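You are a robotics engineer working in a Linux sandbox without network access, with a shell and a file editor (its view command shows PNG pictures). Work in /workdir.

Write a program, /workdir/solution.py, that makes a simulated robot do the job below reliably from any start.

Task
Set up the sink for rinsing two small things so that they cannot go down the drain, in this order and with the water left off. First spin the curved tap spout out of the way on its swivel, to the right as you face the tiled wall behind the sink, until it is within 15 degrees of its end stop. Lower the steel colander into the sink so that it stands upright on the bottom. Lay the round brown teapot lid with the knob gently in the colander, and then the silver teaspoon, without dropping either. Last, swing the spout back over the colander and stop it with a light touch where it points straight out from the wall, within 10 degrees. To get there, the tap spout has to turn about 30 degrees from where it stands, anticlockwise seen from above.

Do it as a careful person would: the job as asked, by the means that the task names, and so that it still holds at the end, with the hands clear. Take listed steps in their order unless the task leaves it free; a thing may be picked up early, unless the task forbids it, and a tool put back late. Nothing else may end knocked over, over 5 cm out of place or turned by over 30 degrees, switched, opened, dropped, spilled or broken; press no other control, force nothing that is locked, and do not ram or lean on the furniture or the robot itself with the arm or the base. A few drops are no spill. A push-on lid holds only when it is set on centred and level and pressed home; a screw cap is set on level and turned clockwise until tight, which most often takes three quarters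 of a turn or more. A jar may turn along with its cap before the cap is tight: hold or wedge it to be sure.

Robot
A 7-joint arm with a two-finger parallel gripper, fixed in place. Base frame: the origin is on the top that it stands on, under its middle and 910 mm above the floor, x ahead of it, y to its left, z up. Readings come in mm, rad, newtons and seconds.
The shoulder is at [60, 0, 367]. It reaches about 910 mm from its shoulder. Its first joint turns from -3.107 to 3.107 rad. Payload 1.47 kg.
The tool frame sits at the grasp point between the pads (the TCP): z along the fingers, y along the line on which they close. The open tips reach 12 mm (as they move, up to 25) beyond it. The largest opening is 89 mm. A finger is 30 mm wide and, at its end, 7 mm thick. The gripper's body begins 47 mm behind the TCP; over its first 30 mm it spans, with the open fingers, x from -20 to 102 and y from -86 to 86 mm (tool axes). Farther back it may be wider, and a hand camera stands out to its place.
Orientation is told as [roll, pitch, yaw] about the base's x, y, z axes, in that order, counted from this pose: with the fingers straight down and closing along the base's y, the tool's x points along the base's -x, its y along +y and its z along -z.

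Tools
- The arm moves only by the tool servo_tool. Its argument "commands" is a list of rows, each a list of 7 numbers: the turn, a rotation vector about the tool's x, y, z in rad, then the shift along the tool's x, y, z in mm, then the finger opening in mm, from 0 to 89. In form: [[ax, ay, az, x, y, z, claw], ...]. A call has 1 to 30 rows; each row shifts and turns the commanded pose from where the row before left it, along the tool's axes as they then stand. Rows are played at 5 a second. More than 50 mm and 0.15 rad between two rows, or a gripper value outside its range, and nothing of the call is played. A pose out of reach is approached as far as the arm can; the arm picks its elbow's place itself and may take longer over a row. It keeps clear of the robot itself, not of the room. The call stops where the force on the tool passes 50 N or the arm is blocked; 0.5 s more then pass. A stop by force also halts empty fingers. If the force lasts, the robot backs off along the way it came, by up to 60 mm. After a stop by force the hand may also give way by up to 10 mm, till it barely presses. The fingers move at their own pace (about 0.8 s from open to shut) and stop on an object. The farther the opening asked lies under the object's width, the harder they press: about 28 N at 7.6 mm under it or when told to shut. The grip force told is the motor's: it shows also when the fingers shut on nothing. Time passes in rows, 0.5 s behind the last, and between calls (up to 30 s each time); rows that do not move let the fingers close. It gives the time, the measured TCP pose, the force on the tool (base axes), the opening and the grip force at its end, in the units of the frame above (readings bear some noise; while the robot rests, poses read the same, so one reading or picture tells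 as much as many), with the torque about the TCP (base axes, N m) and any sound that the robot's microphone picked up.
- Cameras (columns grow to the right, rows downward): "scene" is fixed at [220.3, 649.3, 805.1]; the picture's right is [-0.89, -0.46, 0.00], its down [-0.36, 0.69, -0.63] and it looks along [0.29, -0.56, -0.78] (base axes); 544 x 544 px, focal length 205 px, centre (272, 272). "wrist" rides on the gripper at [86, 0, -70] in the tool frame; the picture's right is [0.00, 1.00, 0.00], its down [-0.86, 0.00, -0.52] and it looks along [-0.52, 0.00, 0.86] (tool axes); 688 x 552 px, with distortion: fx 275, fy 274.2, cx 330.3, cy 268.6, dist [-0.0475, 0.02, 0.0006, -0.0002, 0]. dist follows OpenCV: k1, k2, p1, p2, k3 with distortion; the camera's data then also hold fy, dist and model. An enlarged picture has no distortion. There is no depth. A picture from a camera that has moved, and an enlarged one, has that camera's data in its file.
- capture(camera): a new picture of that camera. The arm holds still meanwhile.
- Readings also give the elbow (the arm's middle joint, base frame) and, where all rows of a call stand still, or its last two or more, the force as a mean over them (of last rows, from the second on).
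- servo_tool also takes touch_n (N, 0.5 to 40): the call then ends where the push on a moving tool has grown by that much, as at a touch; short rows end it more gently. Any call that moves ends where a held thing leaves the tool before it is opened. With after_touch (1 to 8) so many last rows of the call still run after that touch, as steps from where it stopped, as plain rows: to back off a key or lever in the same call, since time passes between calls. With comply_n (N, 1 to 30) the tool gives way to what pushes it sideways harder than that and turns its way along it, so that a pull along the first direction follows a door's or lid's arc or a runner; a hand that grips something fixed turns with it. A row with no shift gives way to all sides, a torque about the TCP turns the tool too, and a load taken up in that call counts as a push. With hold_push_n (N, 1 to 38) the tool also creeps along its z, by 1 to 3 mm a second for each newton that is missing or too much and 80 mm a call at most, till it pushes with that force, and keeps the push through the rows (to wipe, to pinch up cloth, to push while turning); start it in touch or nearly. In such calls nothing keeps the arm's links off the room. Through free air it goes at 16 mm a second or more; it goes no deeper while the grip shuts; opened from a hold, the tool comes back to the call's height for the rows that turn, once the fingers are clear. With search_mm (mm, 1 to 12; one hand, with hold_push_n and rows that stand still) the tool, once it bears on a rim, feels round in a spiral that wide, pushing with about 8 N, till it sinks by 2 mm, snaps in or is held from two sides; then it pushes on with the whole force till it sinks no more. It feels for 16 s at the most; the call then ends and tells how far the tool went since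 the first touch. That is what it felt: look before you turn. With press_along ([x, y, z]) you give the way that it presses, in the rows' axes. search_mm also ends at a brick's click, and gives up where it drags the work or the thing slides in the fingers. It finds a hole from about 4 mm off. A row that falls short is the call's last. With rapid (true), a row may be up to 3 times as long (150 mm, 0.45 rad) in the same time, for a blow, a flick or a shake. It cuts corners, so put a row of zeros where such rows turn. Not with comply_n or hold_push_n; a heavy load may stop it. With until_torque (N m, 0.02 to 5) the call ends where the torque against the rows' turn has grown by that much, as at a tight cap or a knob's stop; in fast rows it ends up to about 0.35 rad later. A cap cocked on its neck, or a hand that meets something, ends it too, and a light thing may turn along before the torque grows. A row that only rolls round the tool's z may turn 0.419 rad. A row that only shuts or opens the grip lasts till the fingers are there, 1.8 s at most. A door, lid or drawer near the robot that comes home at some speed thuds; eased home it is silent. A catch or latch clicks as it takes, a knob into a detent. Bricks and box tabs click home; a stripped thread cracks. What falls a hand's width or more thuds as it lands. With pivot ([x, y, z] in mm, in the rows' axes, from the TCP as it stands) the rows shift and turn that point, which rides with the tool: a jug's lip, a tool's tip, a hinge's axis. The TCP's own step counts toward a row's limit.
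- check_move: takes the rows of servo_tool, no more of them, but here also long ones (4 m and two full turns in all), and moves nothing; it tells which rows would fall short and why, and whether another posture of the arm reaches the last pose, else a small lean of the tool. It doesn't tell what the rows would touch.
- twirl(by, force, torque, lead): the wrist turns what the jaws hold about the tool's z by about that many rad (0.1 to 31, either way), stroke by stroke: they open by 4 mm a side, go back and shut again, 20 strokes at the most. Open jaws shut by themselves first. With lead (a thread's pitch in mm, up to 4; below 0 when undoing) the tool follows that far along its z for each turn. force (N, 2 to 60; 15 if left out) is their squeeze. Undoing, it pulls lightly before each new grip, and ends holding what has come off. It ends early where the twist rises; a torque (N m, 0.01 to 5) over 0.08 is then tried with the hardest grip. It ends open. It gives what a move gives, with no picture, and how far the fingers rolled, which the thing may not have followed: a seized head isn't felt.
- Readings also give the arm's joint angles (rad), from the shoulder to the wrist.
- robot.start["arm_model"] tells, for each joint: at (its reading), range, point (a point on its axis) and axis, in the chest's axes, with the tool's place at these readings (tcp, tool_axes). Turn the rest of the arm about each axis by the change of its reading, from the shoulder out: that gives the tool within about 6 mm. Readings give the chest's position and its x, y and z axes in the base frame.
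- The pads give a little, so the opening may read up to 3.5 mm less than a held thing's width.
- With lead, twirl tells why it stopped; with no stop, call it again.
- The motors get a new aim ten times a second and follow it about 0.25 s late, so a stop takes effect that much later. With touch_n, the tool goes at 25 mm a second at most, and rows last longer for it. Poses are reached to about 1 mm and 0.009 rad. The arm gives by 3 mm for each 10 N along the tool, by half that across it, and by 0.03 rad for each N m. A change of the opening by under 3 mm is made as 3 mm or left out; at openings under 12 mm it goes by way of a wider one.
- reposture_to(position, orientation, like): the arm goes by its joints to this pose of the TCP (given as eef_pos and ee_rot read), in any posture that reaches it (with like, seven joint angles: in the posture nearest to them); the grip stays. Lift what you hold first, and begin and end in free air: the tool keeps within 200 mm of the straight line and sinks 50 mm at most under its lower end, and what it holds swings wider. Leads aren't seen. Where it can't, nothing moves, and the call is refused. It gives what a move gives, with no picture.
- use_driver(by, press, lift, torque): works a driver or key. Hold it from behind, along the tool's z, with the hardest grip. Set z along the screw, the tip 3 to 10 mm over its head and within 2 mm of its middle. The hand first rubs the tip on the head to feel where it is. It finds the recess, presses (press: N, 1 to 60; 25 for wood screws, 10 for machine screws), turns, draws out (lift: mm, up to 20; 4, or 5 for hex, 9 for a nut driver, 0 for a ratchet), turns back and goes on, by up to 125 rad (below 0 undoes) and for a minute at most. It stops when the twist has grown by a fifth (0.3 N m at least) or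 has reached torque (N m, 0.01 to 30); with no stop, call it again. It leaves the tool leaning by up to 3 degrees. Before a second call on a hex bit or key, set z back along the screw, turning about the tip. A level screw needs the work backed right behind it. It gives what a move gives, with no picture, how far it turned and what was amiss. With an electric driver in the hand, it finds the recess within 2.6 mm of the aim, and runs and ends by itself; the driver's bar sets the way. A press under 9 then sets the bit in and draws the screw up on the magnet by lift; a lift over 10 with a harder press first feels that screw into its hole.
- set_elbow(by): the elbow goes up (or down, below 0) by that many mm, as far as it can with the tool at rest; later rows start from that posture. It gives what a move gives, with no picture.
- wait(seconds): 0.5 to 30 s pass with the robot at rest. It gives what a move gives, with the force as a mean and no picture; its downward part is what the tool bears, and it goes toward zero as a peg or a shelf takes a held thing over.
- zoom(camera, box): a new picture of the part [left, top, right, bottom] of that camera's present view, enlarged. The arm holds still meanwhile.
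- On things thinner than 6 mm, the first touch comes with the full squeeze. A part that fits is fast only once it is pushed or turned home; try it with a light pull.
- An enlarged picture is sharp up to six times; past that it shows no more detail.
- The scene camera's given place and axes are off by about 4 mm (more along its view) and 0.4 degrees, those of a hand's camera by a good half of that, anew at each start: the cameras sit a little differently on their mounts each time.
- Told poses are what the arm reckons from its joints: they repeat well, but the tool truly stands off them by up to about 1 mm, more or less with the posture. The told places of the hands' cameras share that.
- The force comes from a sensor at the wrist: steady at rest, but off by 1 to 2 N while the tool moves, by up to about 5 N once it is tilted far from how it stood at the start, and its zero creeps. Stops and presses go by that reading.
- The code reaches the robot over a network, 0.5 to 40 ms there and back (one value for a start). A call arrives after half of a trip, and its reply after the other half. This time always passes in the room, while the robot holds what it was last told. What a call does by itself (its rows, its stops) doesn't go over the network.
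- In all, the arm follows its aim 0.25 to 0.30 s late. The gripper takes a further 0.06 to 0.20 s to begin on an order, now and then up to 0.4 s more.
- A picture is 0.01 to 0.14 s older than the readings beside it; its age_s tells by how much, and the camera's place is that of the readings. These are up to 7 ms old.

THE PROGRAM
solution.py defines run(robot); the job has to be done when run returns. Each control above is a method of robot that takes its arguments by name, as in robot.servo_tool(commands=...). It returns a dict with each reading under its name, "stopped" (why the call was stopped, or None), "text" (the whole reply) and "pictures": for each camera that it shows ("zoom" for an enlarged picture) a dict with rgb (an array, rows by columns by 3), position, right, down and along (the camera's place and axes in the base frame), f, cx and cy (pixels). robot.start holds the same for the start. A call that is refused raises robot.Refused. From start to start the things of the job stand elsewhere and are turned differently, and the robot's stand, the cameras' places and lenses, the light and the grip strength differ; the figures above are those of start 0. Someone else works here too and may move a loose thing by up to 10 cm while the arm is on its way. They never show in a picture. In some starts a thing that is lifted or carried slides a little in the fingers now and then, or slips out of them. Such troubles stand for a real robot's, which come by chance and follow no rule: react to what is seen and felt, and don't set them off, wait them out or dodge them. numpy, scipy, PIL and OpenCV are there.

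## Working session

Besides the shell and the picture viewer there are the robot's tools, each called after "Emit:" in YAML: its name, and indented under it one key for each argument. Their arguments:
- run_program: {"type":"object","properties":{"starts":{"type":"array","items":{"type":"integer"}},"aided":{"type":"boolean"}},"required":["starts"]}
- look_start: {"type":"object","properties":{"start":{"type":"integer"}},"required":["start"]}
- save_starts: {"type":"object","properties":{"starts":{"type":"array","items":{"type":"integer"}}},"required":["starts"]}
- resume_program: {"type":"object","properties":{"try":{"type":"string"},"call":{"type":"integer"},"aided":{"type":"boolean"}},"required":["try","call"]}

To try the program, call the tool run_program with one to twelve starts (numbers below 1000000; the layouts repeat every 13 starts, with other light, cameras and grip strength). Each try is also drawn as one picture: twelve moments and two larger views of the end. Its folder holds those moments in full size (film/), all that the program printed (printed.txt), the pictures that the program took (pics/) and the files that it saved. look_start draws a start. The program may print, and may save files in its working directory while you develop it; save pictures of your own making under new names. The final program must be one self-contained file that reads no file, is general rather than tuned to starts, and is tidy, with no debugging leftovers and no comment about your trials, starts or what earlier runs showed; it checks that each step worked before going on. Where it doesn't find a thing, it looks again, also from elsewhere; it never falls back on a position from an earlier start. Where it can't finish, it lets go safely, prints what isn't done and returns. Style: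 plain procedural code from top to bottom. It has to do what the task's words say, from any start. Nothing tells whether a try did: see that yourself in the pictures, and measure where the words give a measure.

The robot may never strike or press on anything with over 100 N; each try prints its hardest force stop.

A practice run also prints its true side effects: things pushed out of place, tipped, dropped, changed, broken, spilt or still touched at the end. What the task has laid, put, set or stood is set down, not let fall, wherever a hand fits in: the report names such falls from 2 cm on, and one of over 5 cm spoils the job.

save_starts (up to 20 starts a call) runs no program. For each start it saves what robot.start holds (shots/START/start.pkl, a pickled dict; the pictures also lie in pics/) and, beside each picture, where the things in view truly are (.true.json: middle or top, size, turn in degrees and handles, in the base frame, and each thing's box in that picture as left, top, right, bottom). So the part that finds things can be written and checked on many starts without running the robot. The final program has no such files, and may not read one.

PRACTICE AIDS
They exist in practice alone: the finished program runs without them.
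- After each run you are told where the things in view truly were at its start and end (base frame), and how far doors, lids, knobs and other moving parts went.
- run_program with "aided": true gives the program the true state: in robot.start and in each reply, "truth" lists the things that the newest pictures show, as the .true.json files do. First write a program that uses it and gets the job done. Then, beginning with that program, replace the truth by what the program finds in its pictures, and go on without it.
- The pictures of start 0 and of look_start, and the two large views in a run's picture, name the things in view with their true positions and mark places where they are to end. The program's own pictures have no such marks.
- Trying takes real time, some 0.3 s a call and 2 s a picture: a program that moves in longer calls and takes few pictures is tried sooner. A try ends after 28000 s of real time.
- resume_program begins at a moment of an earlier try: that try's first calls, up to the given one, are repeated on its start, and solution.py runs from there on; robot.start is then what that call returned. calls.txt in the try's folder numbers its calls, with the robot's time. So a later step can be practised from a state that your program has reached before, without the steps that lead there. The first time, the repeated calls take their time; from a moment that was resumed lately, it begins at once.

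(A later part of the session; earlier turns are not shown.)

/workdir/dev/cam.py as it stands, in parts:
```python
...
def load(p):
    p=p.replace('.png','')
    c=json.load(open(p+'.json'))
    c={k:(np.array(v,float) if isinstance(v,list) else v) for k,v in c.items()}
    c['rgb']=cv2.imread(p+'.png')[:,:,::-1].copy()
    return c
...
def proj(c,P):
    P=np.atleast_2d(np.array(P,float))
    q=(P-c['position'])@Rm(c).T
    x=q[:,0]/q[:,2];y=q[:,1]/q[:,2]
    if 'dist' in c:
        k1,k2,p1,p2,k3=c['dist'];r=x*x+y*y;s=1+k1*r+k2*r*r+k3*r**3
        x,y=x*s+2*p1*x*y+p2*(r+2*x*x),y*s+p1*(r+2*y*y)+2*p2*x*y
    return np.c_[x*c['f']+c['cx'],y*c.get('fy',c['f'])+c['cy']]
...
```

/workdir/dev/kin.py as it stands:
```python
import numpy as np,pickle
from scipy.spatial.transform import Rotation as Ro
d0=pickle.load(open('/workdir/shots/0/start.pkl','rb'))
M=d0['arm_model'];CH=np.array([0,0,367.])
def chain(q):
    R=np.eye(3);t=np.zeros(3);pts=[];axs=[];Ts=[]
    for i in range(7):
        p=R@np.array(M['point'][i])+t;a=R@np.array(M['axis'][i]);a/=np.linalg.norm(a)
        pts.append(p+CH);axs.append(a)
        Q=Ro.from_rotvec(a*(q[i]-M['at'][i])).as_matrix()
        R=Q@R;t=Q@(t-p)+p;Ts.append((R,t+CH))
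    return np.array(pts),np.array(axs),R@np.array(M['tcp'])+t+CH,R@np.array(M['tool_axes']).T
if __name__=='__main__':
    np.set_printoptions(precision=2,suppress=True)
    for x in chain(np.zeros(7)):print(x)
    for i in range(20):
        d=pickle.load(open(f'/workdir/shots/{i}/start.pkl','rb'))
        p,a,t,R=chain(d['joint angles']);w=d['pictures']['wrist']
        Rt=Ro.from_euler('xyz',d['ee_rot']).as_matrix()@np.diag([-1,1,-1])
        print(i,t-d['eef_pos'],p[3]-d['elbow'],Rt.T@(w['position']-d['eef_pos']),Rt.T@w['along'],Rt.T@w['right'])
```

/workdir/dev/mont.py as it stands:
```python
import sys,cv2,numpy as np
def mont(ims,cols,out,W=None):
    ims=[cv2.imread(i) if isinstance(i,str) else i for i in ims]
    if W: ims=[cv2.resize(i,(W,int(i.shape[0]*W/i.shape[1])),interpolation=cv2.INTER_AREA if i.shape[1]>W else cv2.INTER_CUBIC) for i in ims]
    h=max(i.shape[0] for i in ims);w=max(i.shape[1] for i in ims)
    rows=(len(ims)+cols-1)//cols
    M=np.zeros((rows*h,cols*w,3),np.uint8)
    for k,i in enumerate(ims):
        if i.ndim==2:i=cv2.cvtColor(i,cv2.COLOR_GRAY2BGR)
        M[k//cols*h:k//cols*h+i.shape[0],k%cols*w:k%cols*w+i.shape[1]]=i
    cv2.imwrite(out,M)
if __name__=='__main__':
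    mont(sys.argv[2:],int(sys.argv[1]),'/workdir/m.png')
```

```bash
cd /workdir; ls runs/004_start3/pics/*zoom.png; python3 dev/mont.py 3 runs/004_start3/pics/*zoom.png
```

```text
runs/004_start3/pics/006_zoom.png
runs/004_start3/pics/008_zoom.png
runs/004_start3/pics/011_zoom.png
runs/004_start3/pics/014_zoom.png
runs/004_start3/pics/018_zoom.png
runs/004_start3/pics/022_zoom.png
runs/004_start3/pics/024_zoom.png
runs/004_start3/pics/026_zoom.png
runs/004_start3/pics/029_zoom.png
runs/004_start3/pics/032_zoom.png
```

View /workdir/m.png

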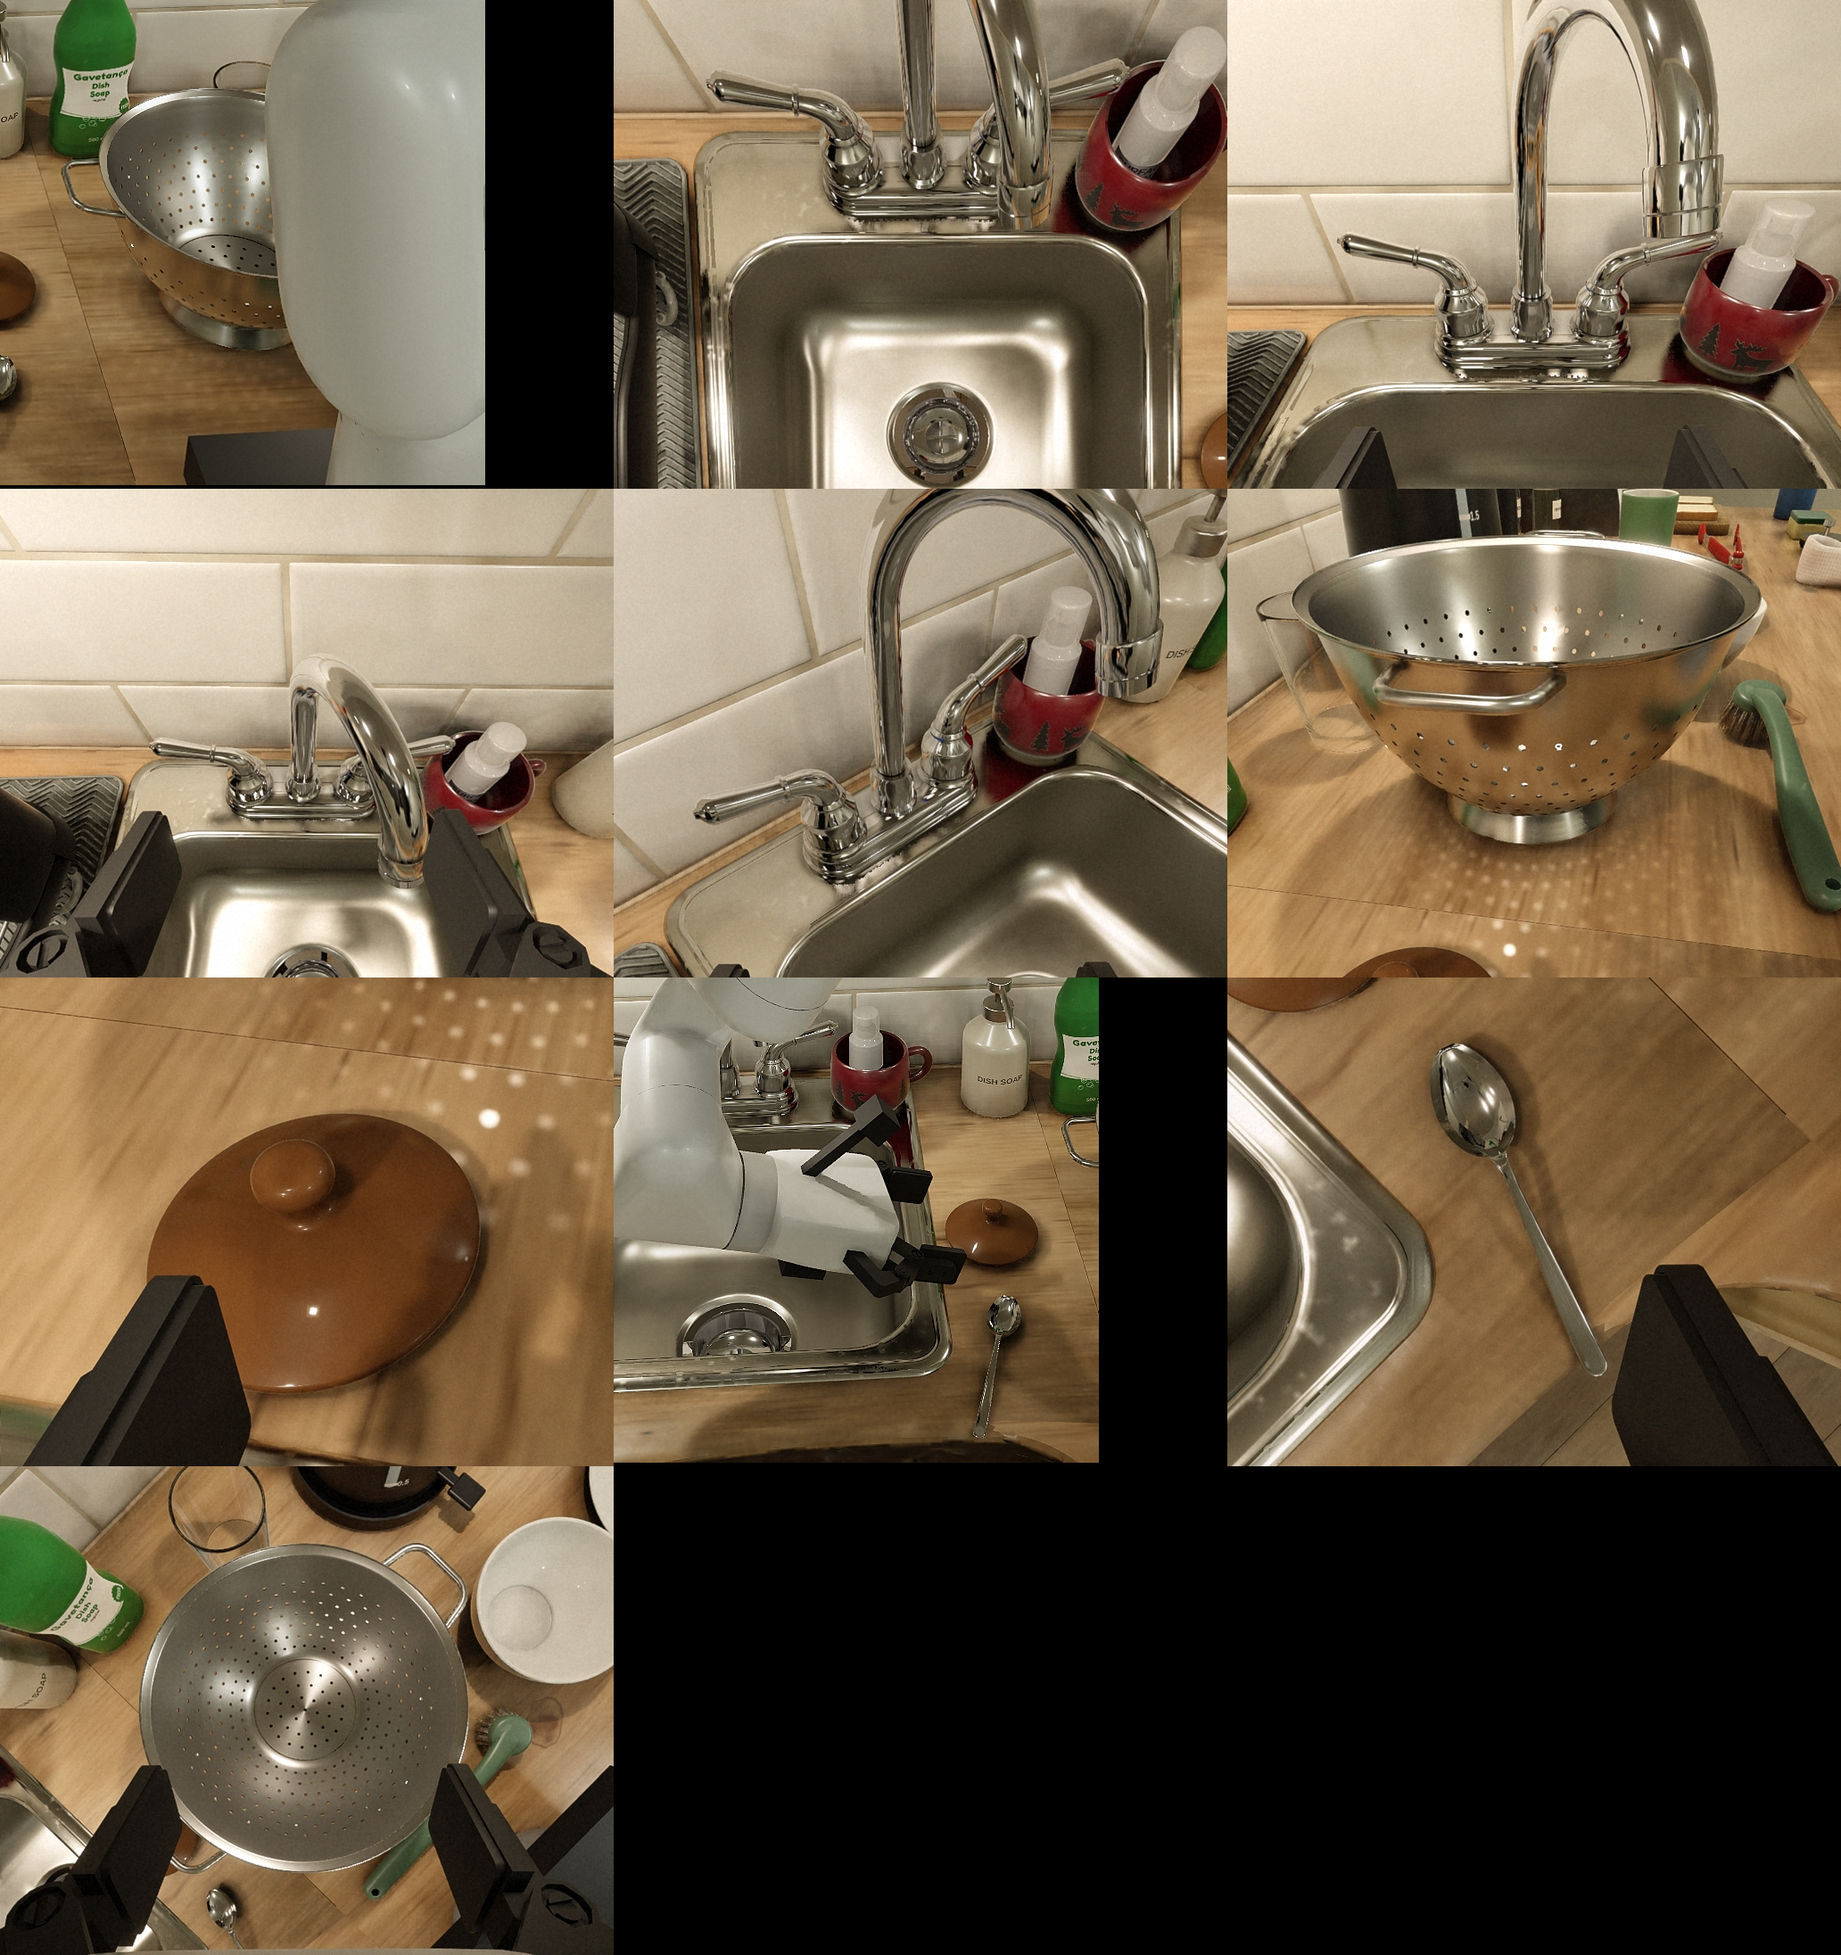

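View /workdir/runs/004_start3/film.png

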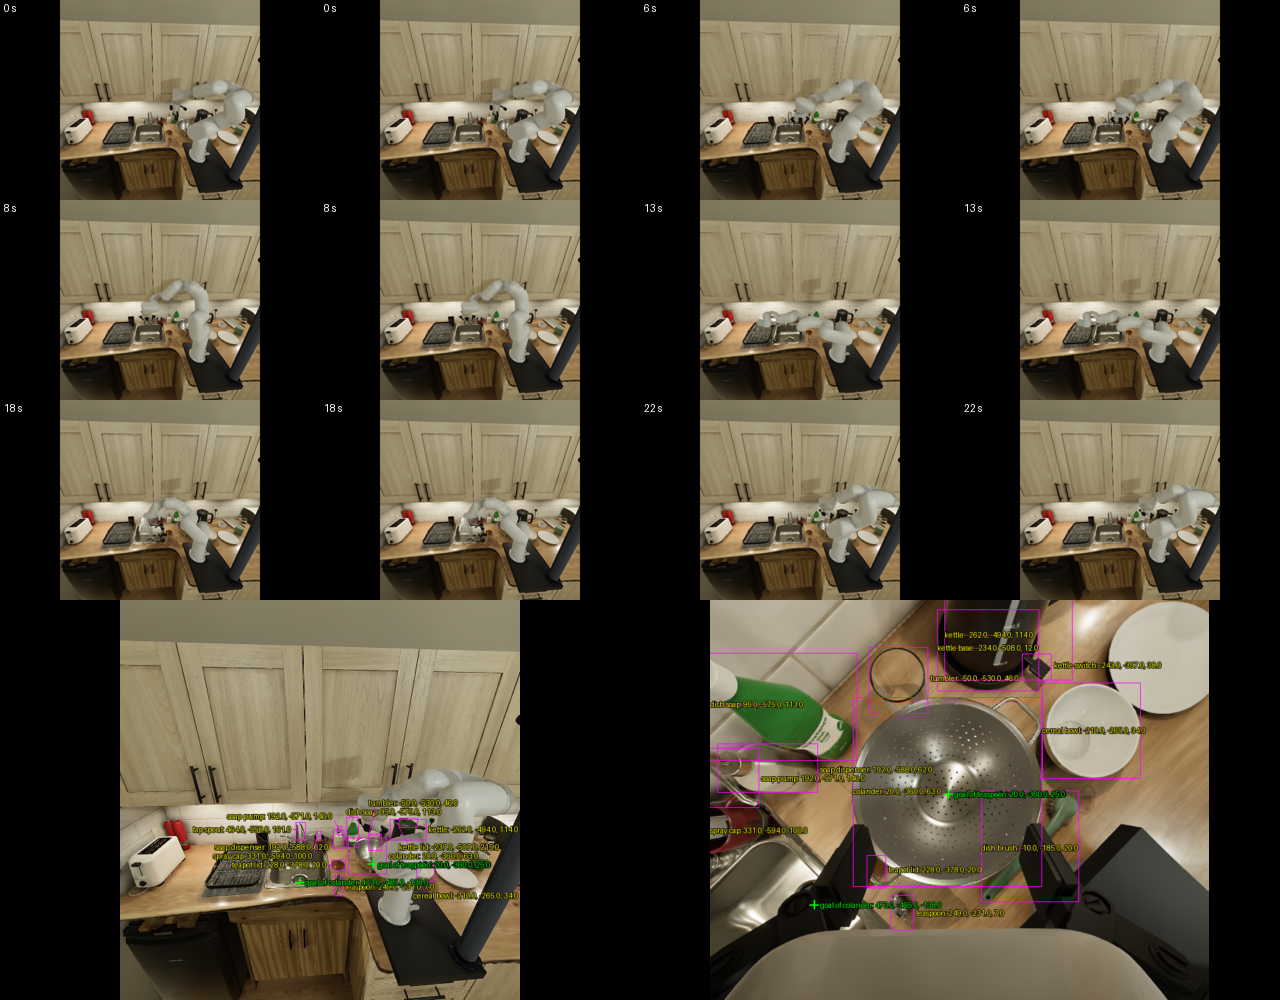

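```bash
cd /workdir/dev; python3 -c "
from kin import *
from cam import *
np.set_printoptions(precision=1,suppress=True)
p,a,t,R=chain([-0.764, 0.541, 0.12, 1.943, -1.796, 0.831, 2.363]);print(p,a,t)
P='../runs/004_start3/pics/'
def plane_view(c,o,u,v,ur,vr,s=3):
    us=np.arange(ur[0],ur[1],1/s);vs=np.arange(vr[1],vr[0],-1/s);U,V=np.meshgrid(us,vs)
    X=np.array(o)+U.reshape(-1,1)*np.array(u)+V.reshape(-1,1)*np.array(v)
    uv=proj(c,X).astype(np.float32)
    im=cv2.remap(c['rgb'],uv[:,0].reshape(U.shape),uv[:,1].reshape(U.shape),cv2.INTER_CUBIC)[:,:,::-1].copy()
    for x in range(int(np.ceil(ur[0]/20))*20,ur[1],20):
        k=int((x-ur[0])*s);cv2.line(im,(k,0),(k,9999),(0,255,255),1);cv2.putText(im,str(x),(k+2,12),0,.4,(0,0,255))
    for x in range(int(np.ceil(vr[0]/20))*20,vr[1],20):
        k=int((vr[1]-x)*s);cv2.line(im,(0,k),(9999,k),(0,255,255),1);cv2.putText(im,str(x),(2,k-2),0,.4,(0,0,255))
    return im
from mont import mont
u=[-np.sin(.436),np.cos(.436),0]
ims=[plane_view(load(P+n),[482,-596,0],u,[0,0,1],(-40,160),(0,240)) for n in ['018_zoom','017_wrist']]
c=load(P+'022_zoom');d=np.array([20,-360,0])-c['position'];d[2]=0;d/=np.linalg.norm(d);print(c['position'])
ims.append(plane_view(c,[20,-360,0],[d[1],-d[0],0],[0,0,1],(-140,140),(-40,200)))
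ims.append(plane_view(load(P+'032_zoom'),[20,-360,125],[-1,0,0],[0,-1,0],(-160,160),(-130,130),2.6))
mont(ims,2,'../m.png')
"; cat ../runs/004_start3/printed.txt | cut -c1-200 | head -12
```

```text
[[  60.     0.   367. ]
 [  60.     0.   367. ]
 [ 169.  -104.4  618.2]
 [ 205.6 -130.7  591.3]
 [ 428.3 -286.5  368.8]
 [ 428.3 -286.5  368.8]
 [ 481.3 -345.6  274.7]] [[ 0.   0.   1. ]
 [ 0.7  0.7  0. ]
 [ 0.4 -0.4  0.9]
 [ 0.6  0.8  0.1]
 [ 0.5 -0.3 -0.8]
 [-0.7  0.3 -0.6]
 [ 0.  -0.9 -0.5]] [ 482.  -477.5  203.6]
[ 332.  -299.3  189.6]
 t 0.0 [198.0, -252.0, 312.6] [0.0, 0.0, 0.0] q [-1.176, -0.639, 0.094, 2.642, 0.061, 1.138, 2.016] el [12.9, 123.9, 633.0] F [0.0, 0.0, 0.0] T [0.0, 0.0, 0.0] w 88.7 0.1   ['scene', 'wrist']
go [ 350 -200  280] t 2.3 [349.5, -200.5, 279.9] [0.0, 0.0, 0.0] q [-1.03, -0.37, 0.405, 2.522, 0.175, 0.969, 2.393] el [45.8, 62.9, 657.9] F [0.2, 0.0, 0.1] T [-0.01, 0.02, 0.0] w 88.7 0.2   []
go [ 350 -200  280] t 6.2 [350.9, -199.1, 280.7] [0.0, 0.262, 1.571] q [-0.761, -0.45, 0.271, 2.648, -0.154, 0.806, 1.161] el [9.8, 67.2, 653.1] F [0.3, 0.1, 0.0] T [-0.02, 0.03, -0.01] w 88.7 0.2   [
go [ 473.  -342.3  235.7] t 7.7 [473.4, -342.3, 235.1] [0.002, 0.539, 1.569] q [-0.908, 0.218, 0.347, 2.162, -0.918, 0.674, 1.703] el [142.9, -77.0, 642.0] F [0.0, 0.0, 0.2] T [0.01, -0.01, 0.01] w 88
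zoom [299, 307, 389, 397] (544, 544, 3) 1488.9
zoom [129, 0, 507, 217] (548, 688, 3) 486.8
go [ 482.  -425.4   98.8] t 9.7 [481.3, -425.9, 99.0] [-0.008, 1.311, 1.566] q [-0.583, 0.836, 0.112, 1.955, -1.988, 1.223, 2.775] el [274.1, -134.0, 525.0] F [-0.2, -0.1, 0.1] T [0.02, 0.0, 0.0] w 88
zoom [127, 0, 534, 354] (548, 688, 3) 412.6
go [ 482.  -508.   259.4] t 11.2 [482.1, -477.3, 203.7] [0.021, 1.077, 1.6] q [-0.764, 0.541, 0.12, 1.943, -1.796, 0.831, 2.363] el [205.9, -131.1, 591.0] F [-0.3, 0.1, 0.3] T [0.04, -0.02, 0.02] w 88
zoom [137, 52, 526, 442] (548, 688, 3) 374.3
go [ 607.5 -432.5  130.5] t 13.4 [588.7, -436.4, 140.3] [0.005, 1.048, 0.904] q [-0.405, 1.524, 0.147, 0.377, -1.126, 1.674, 2.012] el [334.0, -108.9, 329.0] F [0.1, 0.1, 0.3] T [0.02, 0.0, -0.01] w 8
zoom [144, 0, 520, 318] (548, 688, 3) 459.3
```

View /workdir/m.png

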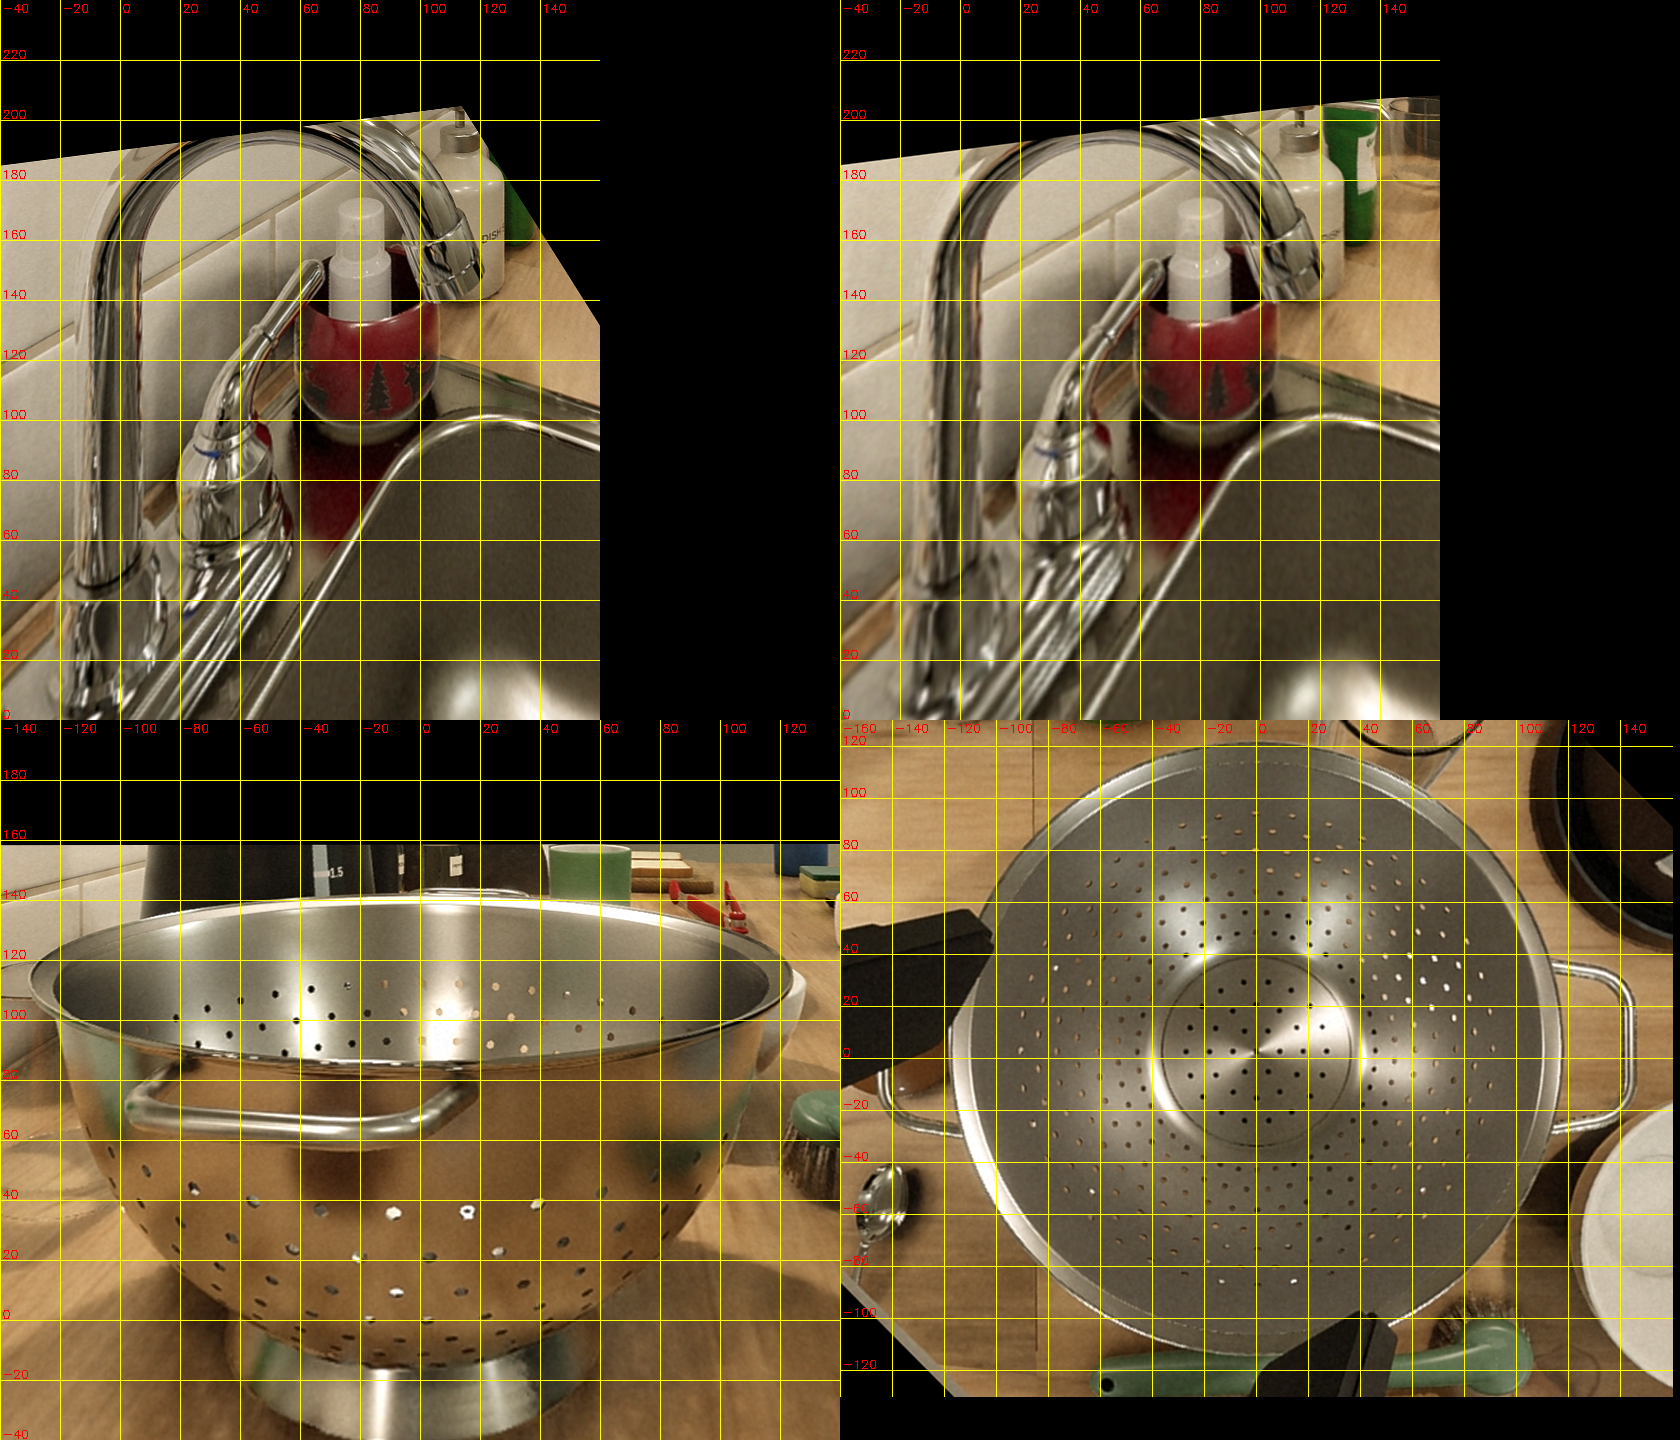

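```bash
cd /workdir/dev; python3 -c "
import numpy as np
sil=[(117,100),(113,80),(105.5,60),(95.5,40),(81.5,20),(61.5,0)]
from scipy.interpolate import interp1d
f=interp1d([s[1] for s in sil],[s[0] for s in sil],'cubic')
C=np.array([318,0,189.6])
for z in range(120,15,-10):
    b=1e9
    for zz in np.arange(0,100.1,1):
        d=np.array([0,f(zz),zz])-C;t=(z-C[2])/d[2];p=C+t*d;b=min(b,np.hypot(p[0],p[1]))
    print(z,round(b,1))
"
cat > ov.py <<'E'
from kin import *
from cam import *
from mont import mont
def balls(q):
    p,a,t,R=chain(q);o=[]
    def seg(A,B,r,n=4): o.extend([(*(A+(B-A)*s),r) for s in np.linspace(0,1,n)])
    w=p[4]
    seg(p[1],p[2],62)
    k=w-a[4]*342.5
    seg(p[3],k+a[4]*60,58,3);seg(k+a[4]*60,w-a[4]*150,50,3)
    seg(w-a[4]*150,w+a[5]*SIDE*45,42,4)
    seg(w+a[5]*SIDE*55,w,42,3)
    top=p[6]-a[6]*97
    seg(w,top,42,2);seg(top,p[6],42,3)
    return np.array(o)
import sys
SIDE=int(sys.argv[1]);ims=[]
for i in [0,1,3,7,9,18]:
    c=load(f'../shots/{i}/pics/000_scene');q=pickle.load(open(f'../shots/{i}/start.pkl','rb'))['joint angles']
    b=balls(q);uv=proj(c,b[:,:3]);im=cv2.resize(c['rgb'][:,:,::-1],None,fx=4,fy=4,interpolation=cv2.INTER_CUBIC)
    for B,u in zip(b,uv):
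        dd=(B[:3]-c['position'])@c['along'];cv2.circle(im,(int(u[0]*4),int(u[1]*4)),int(B[3]*c['f']/dd*4),(0,0,255),1)
    u=(proj(c,chain(q)[0][4])[0]*4).astype(int);x=max(0,u[0]-200);y=max(0,u[1]-300)
    ims.append(im[y:y+600,x:x+650])
mont(ims,3,'../m.png')
E
python3 ov.py -1
```

```text
120 115.3
110 109.7
100 108.1
90 105.3
80 101.8
70 97.7
60 92.9
50 87.1
40 80.2
30 72.1
20 64.4
```

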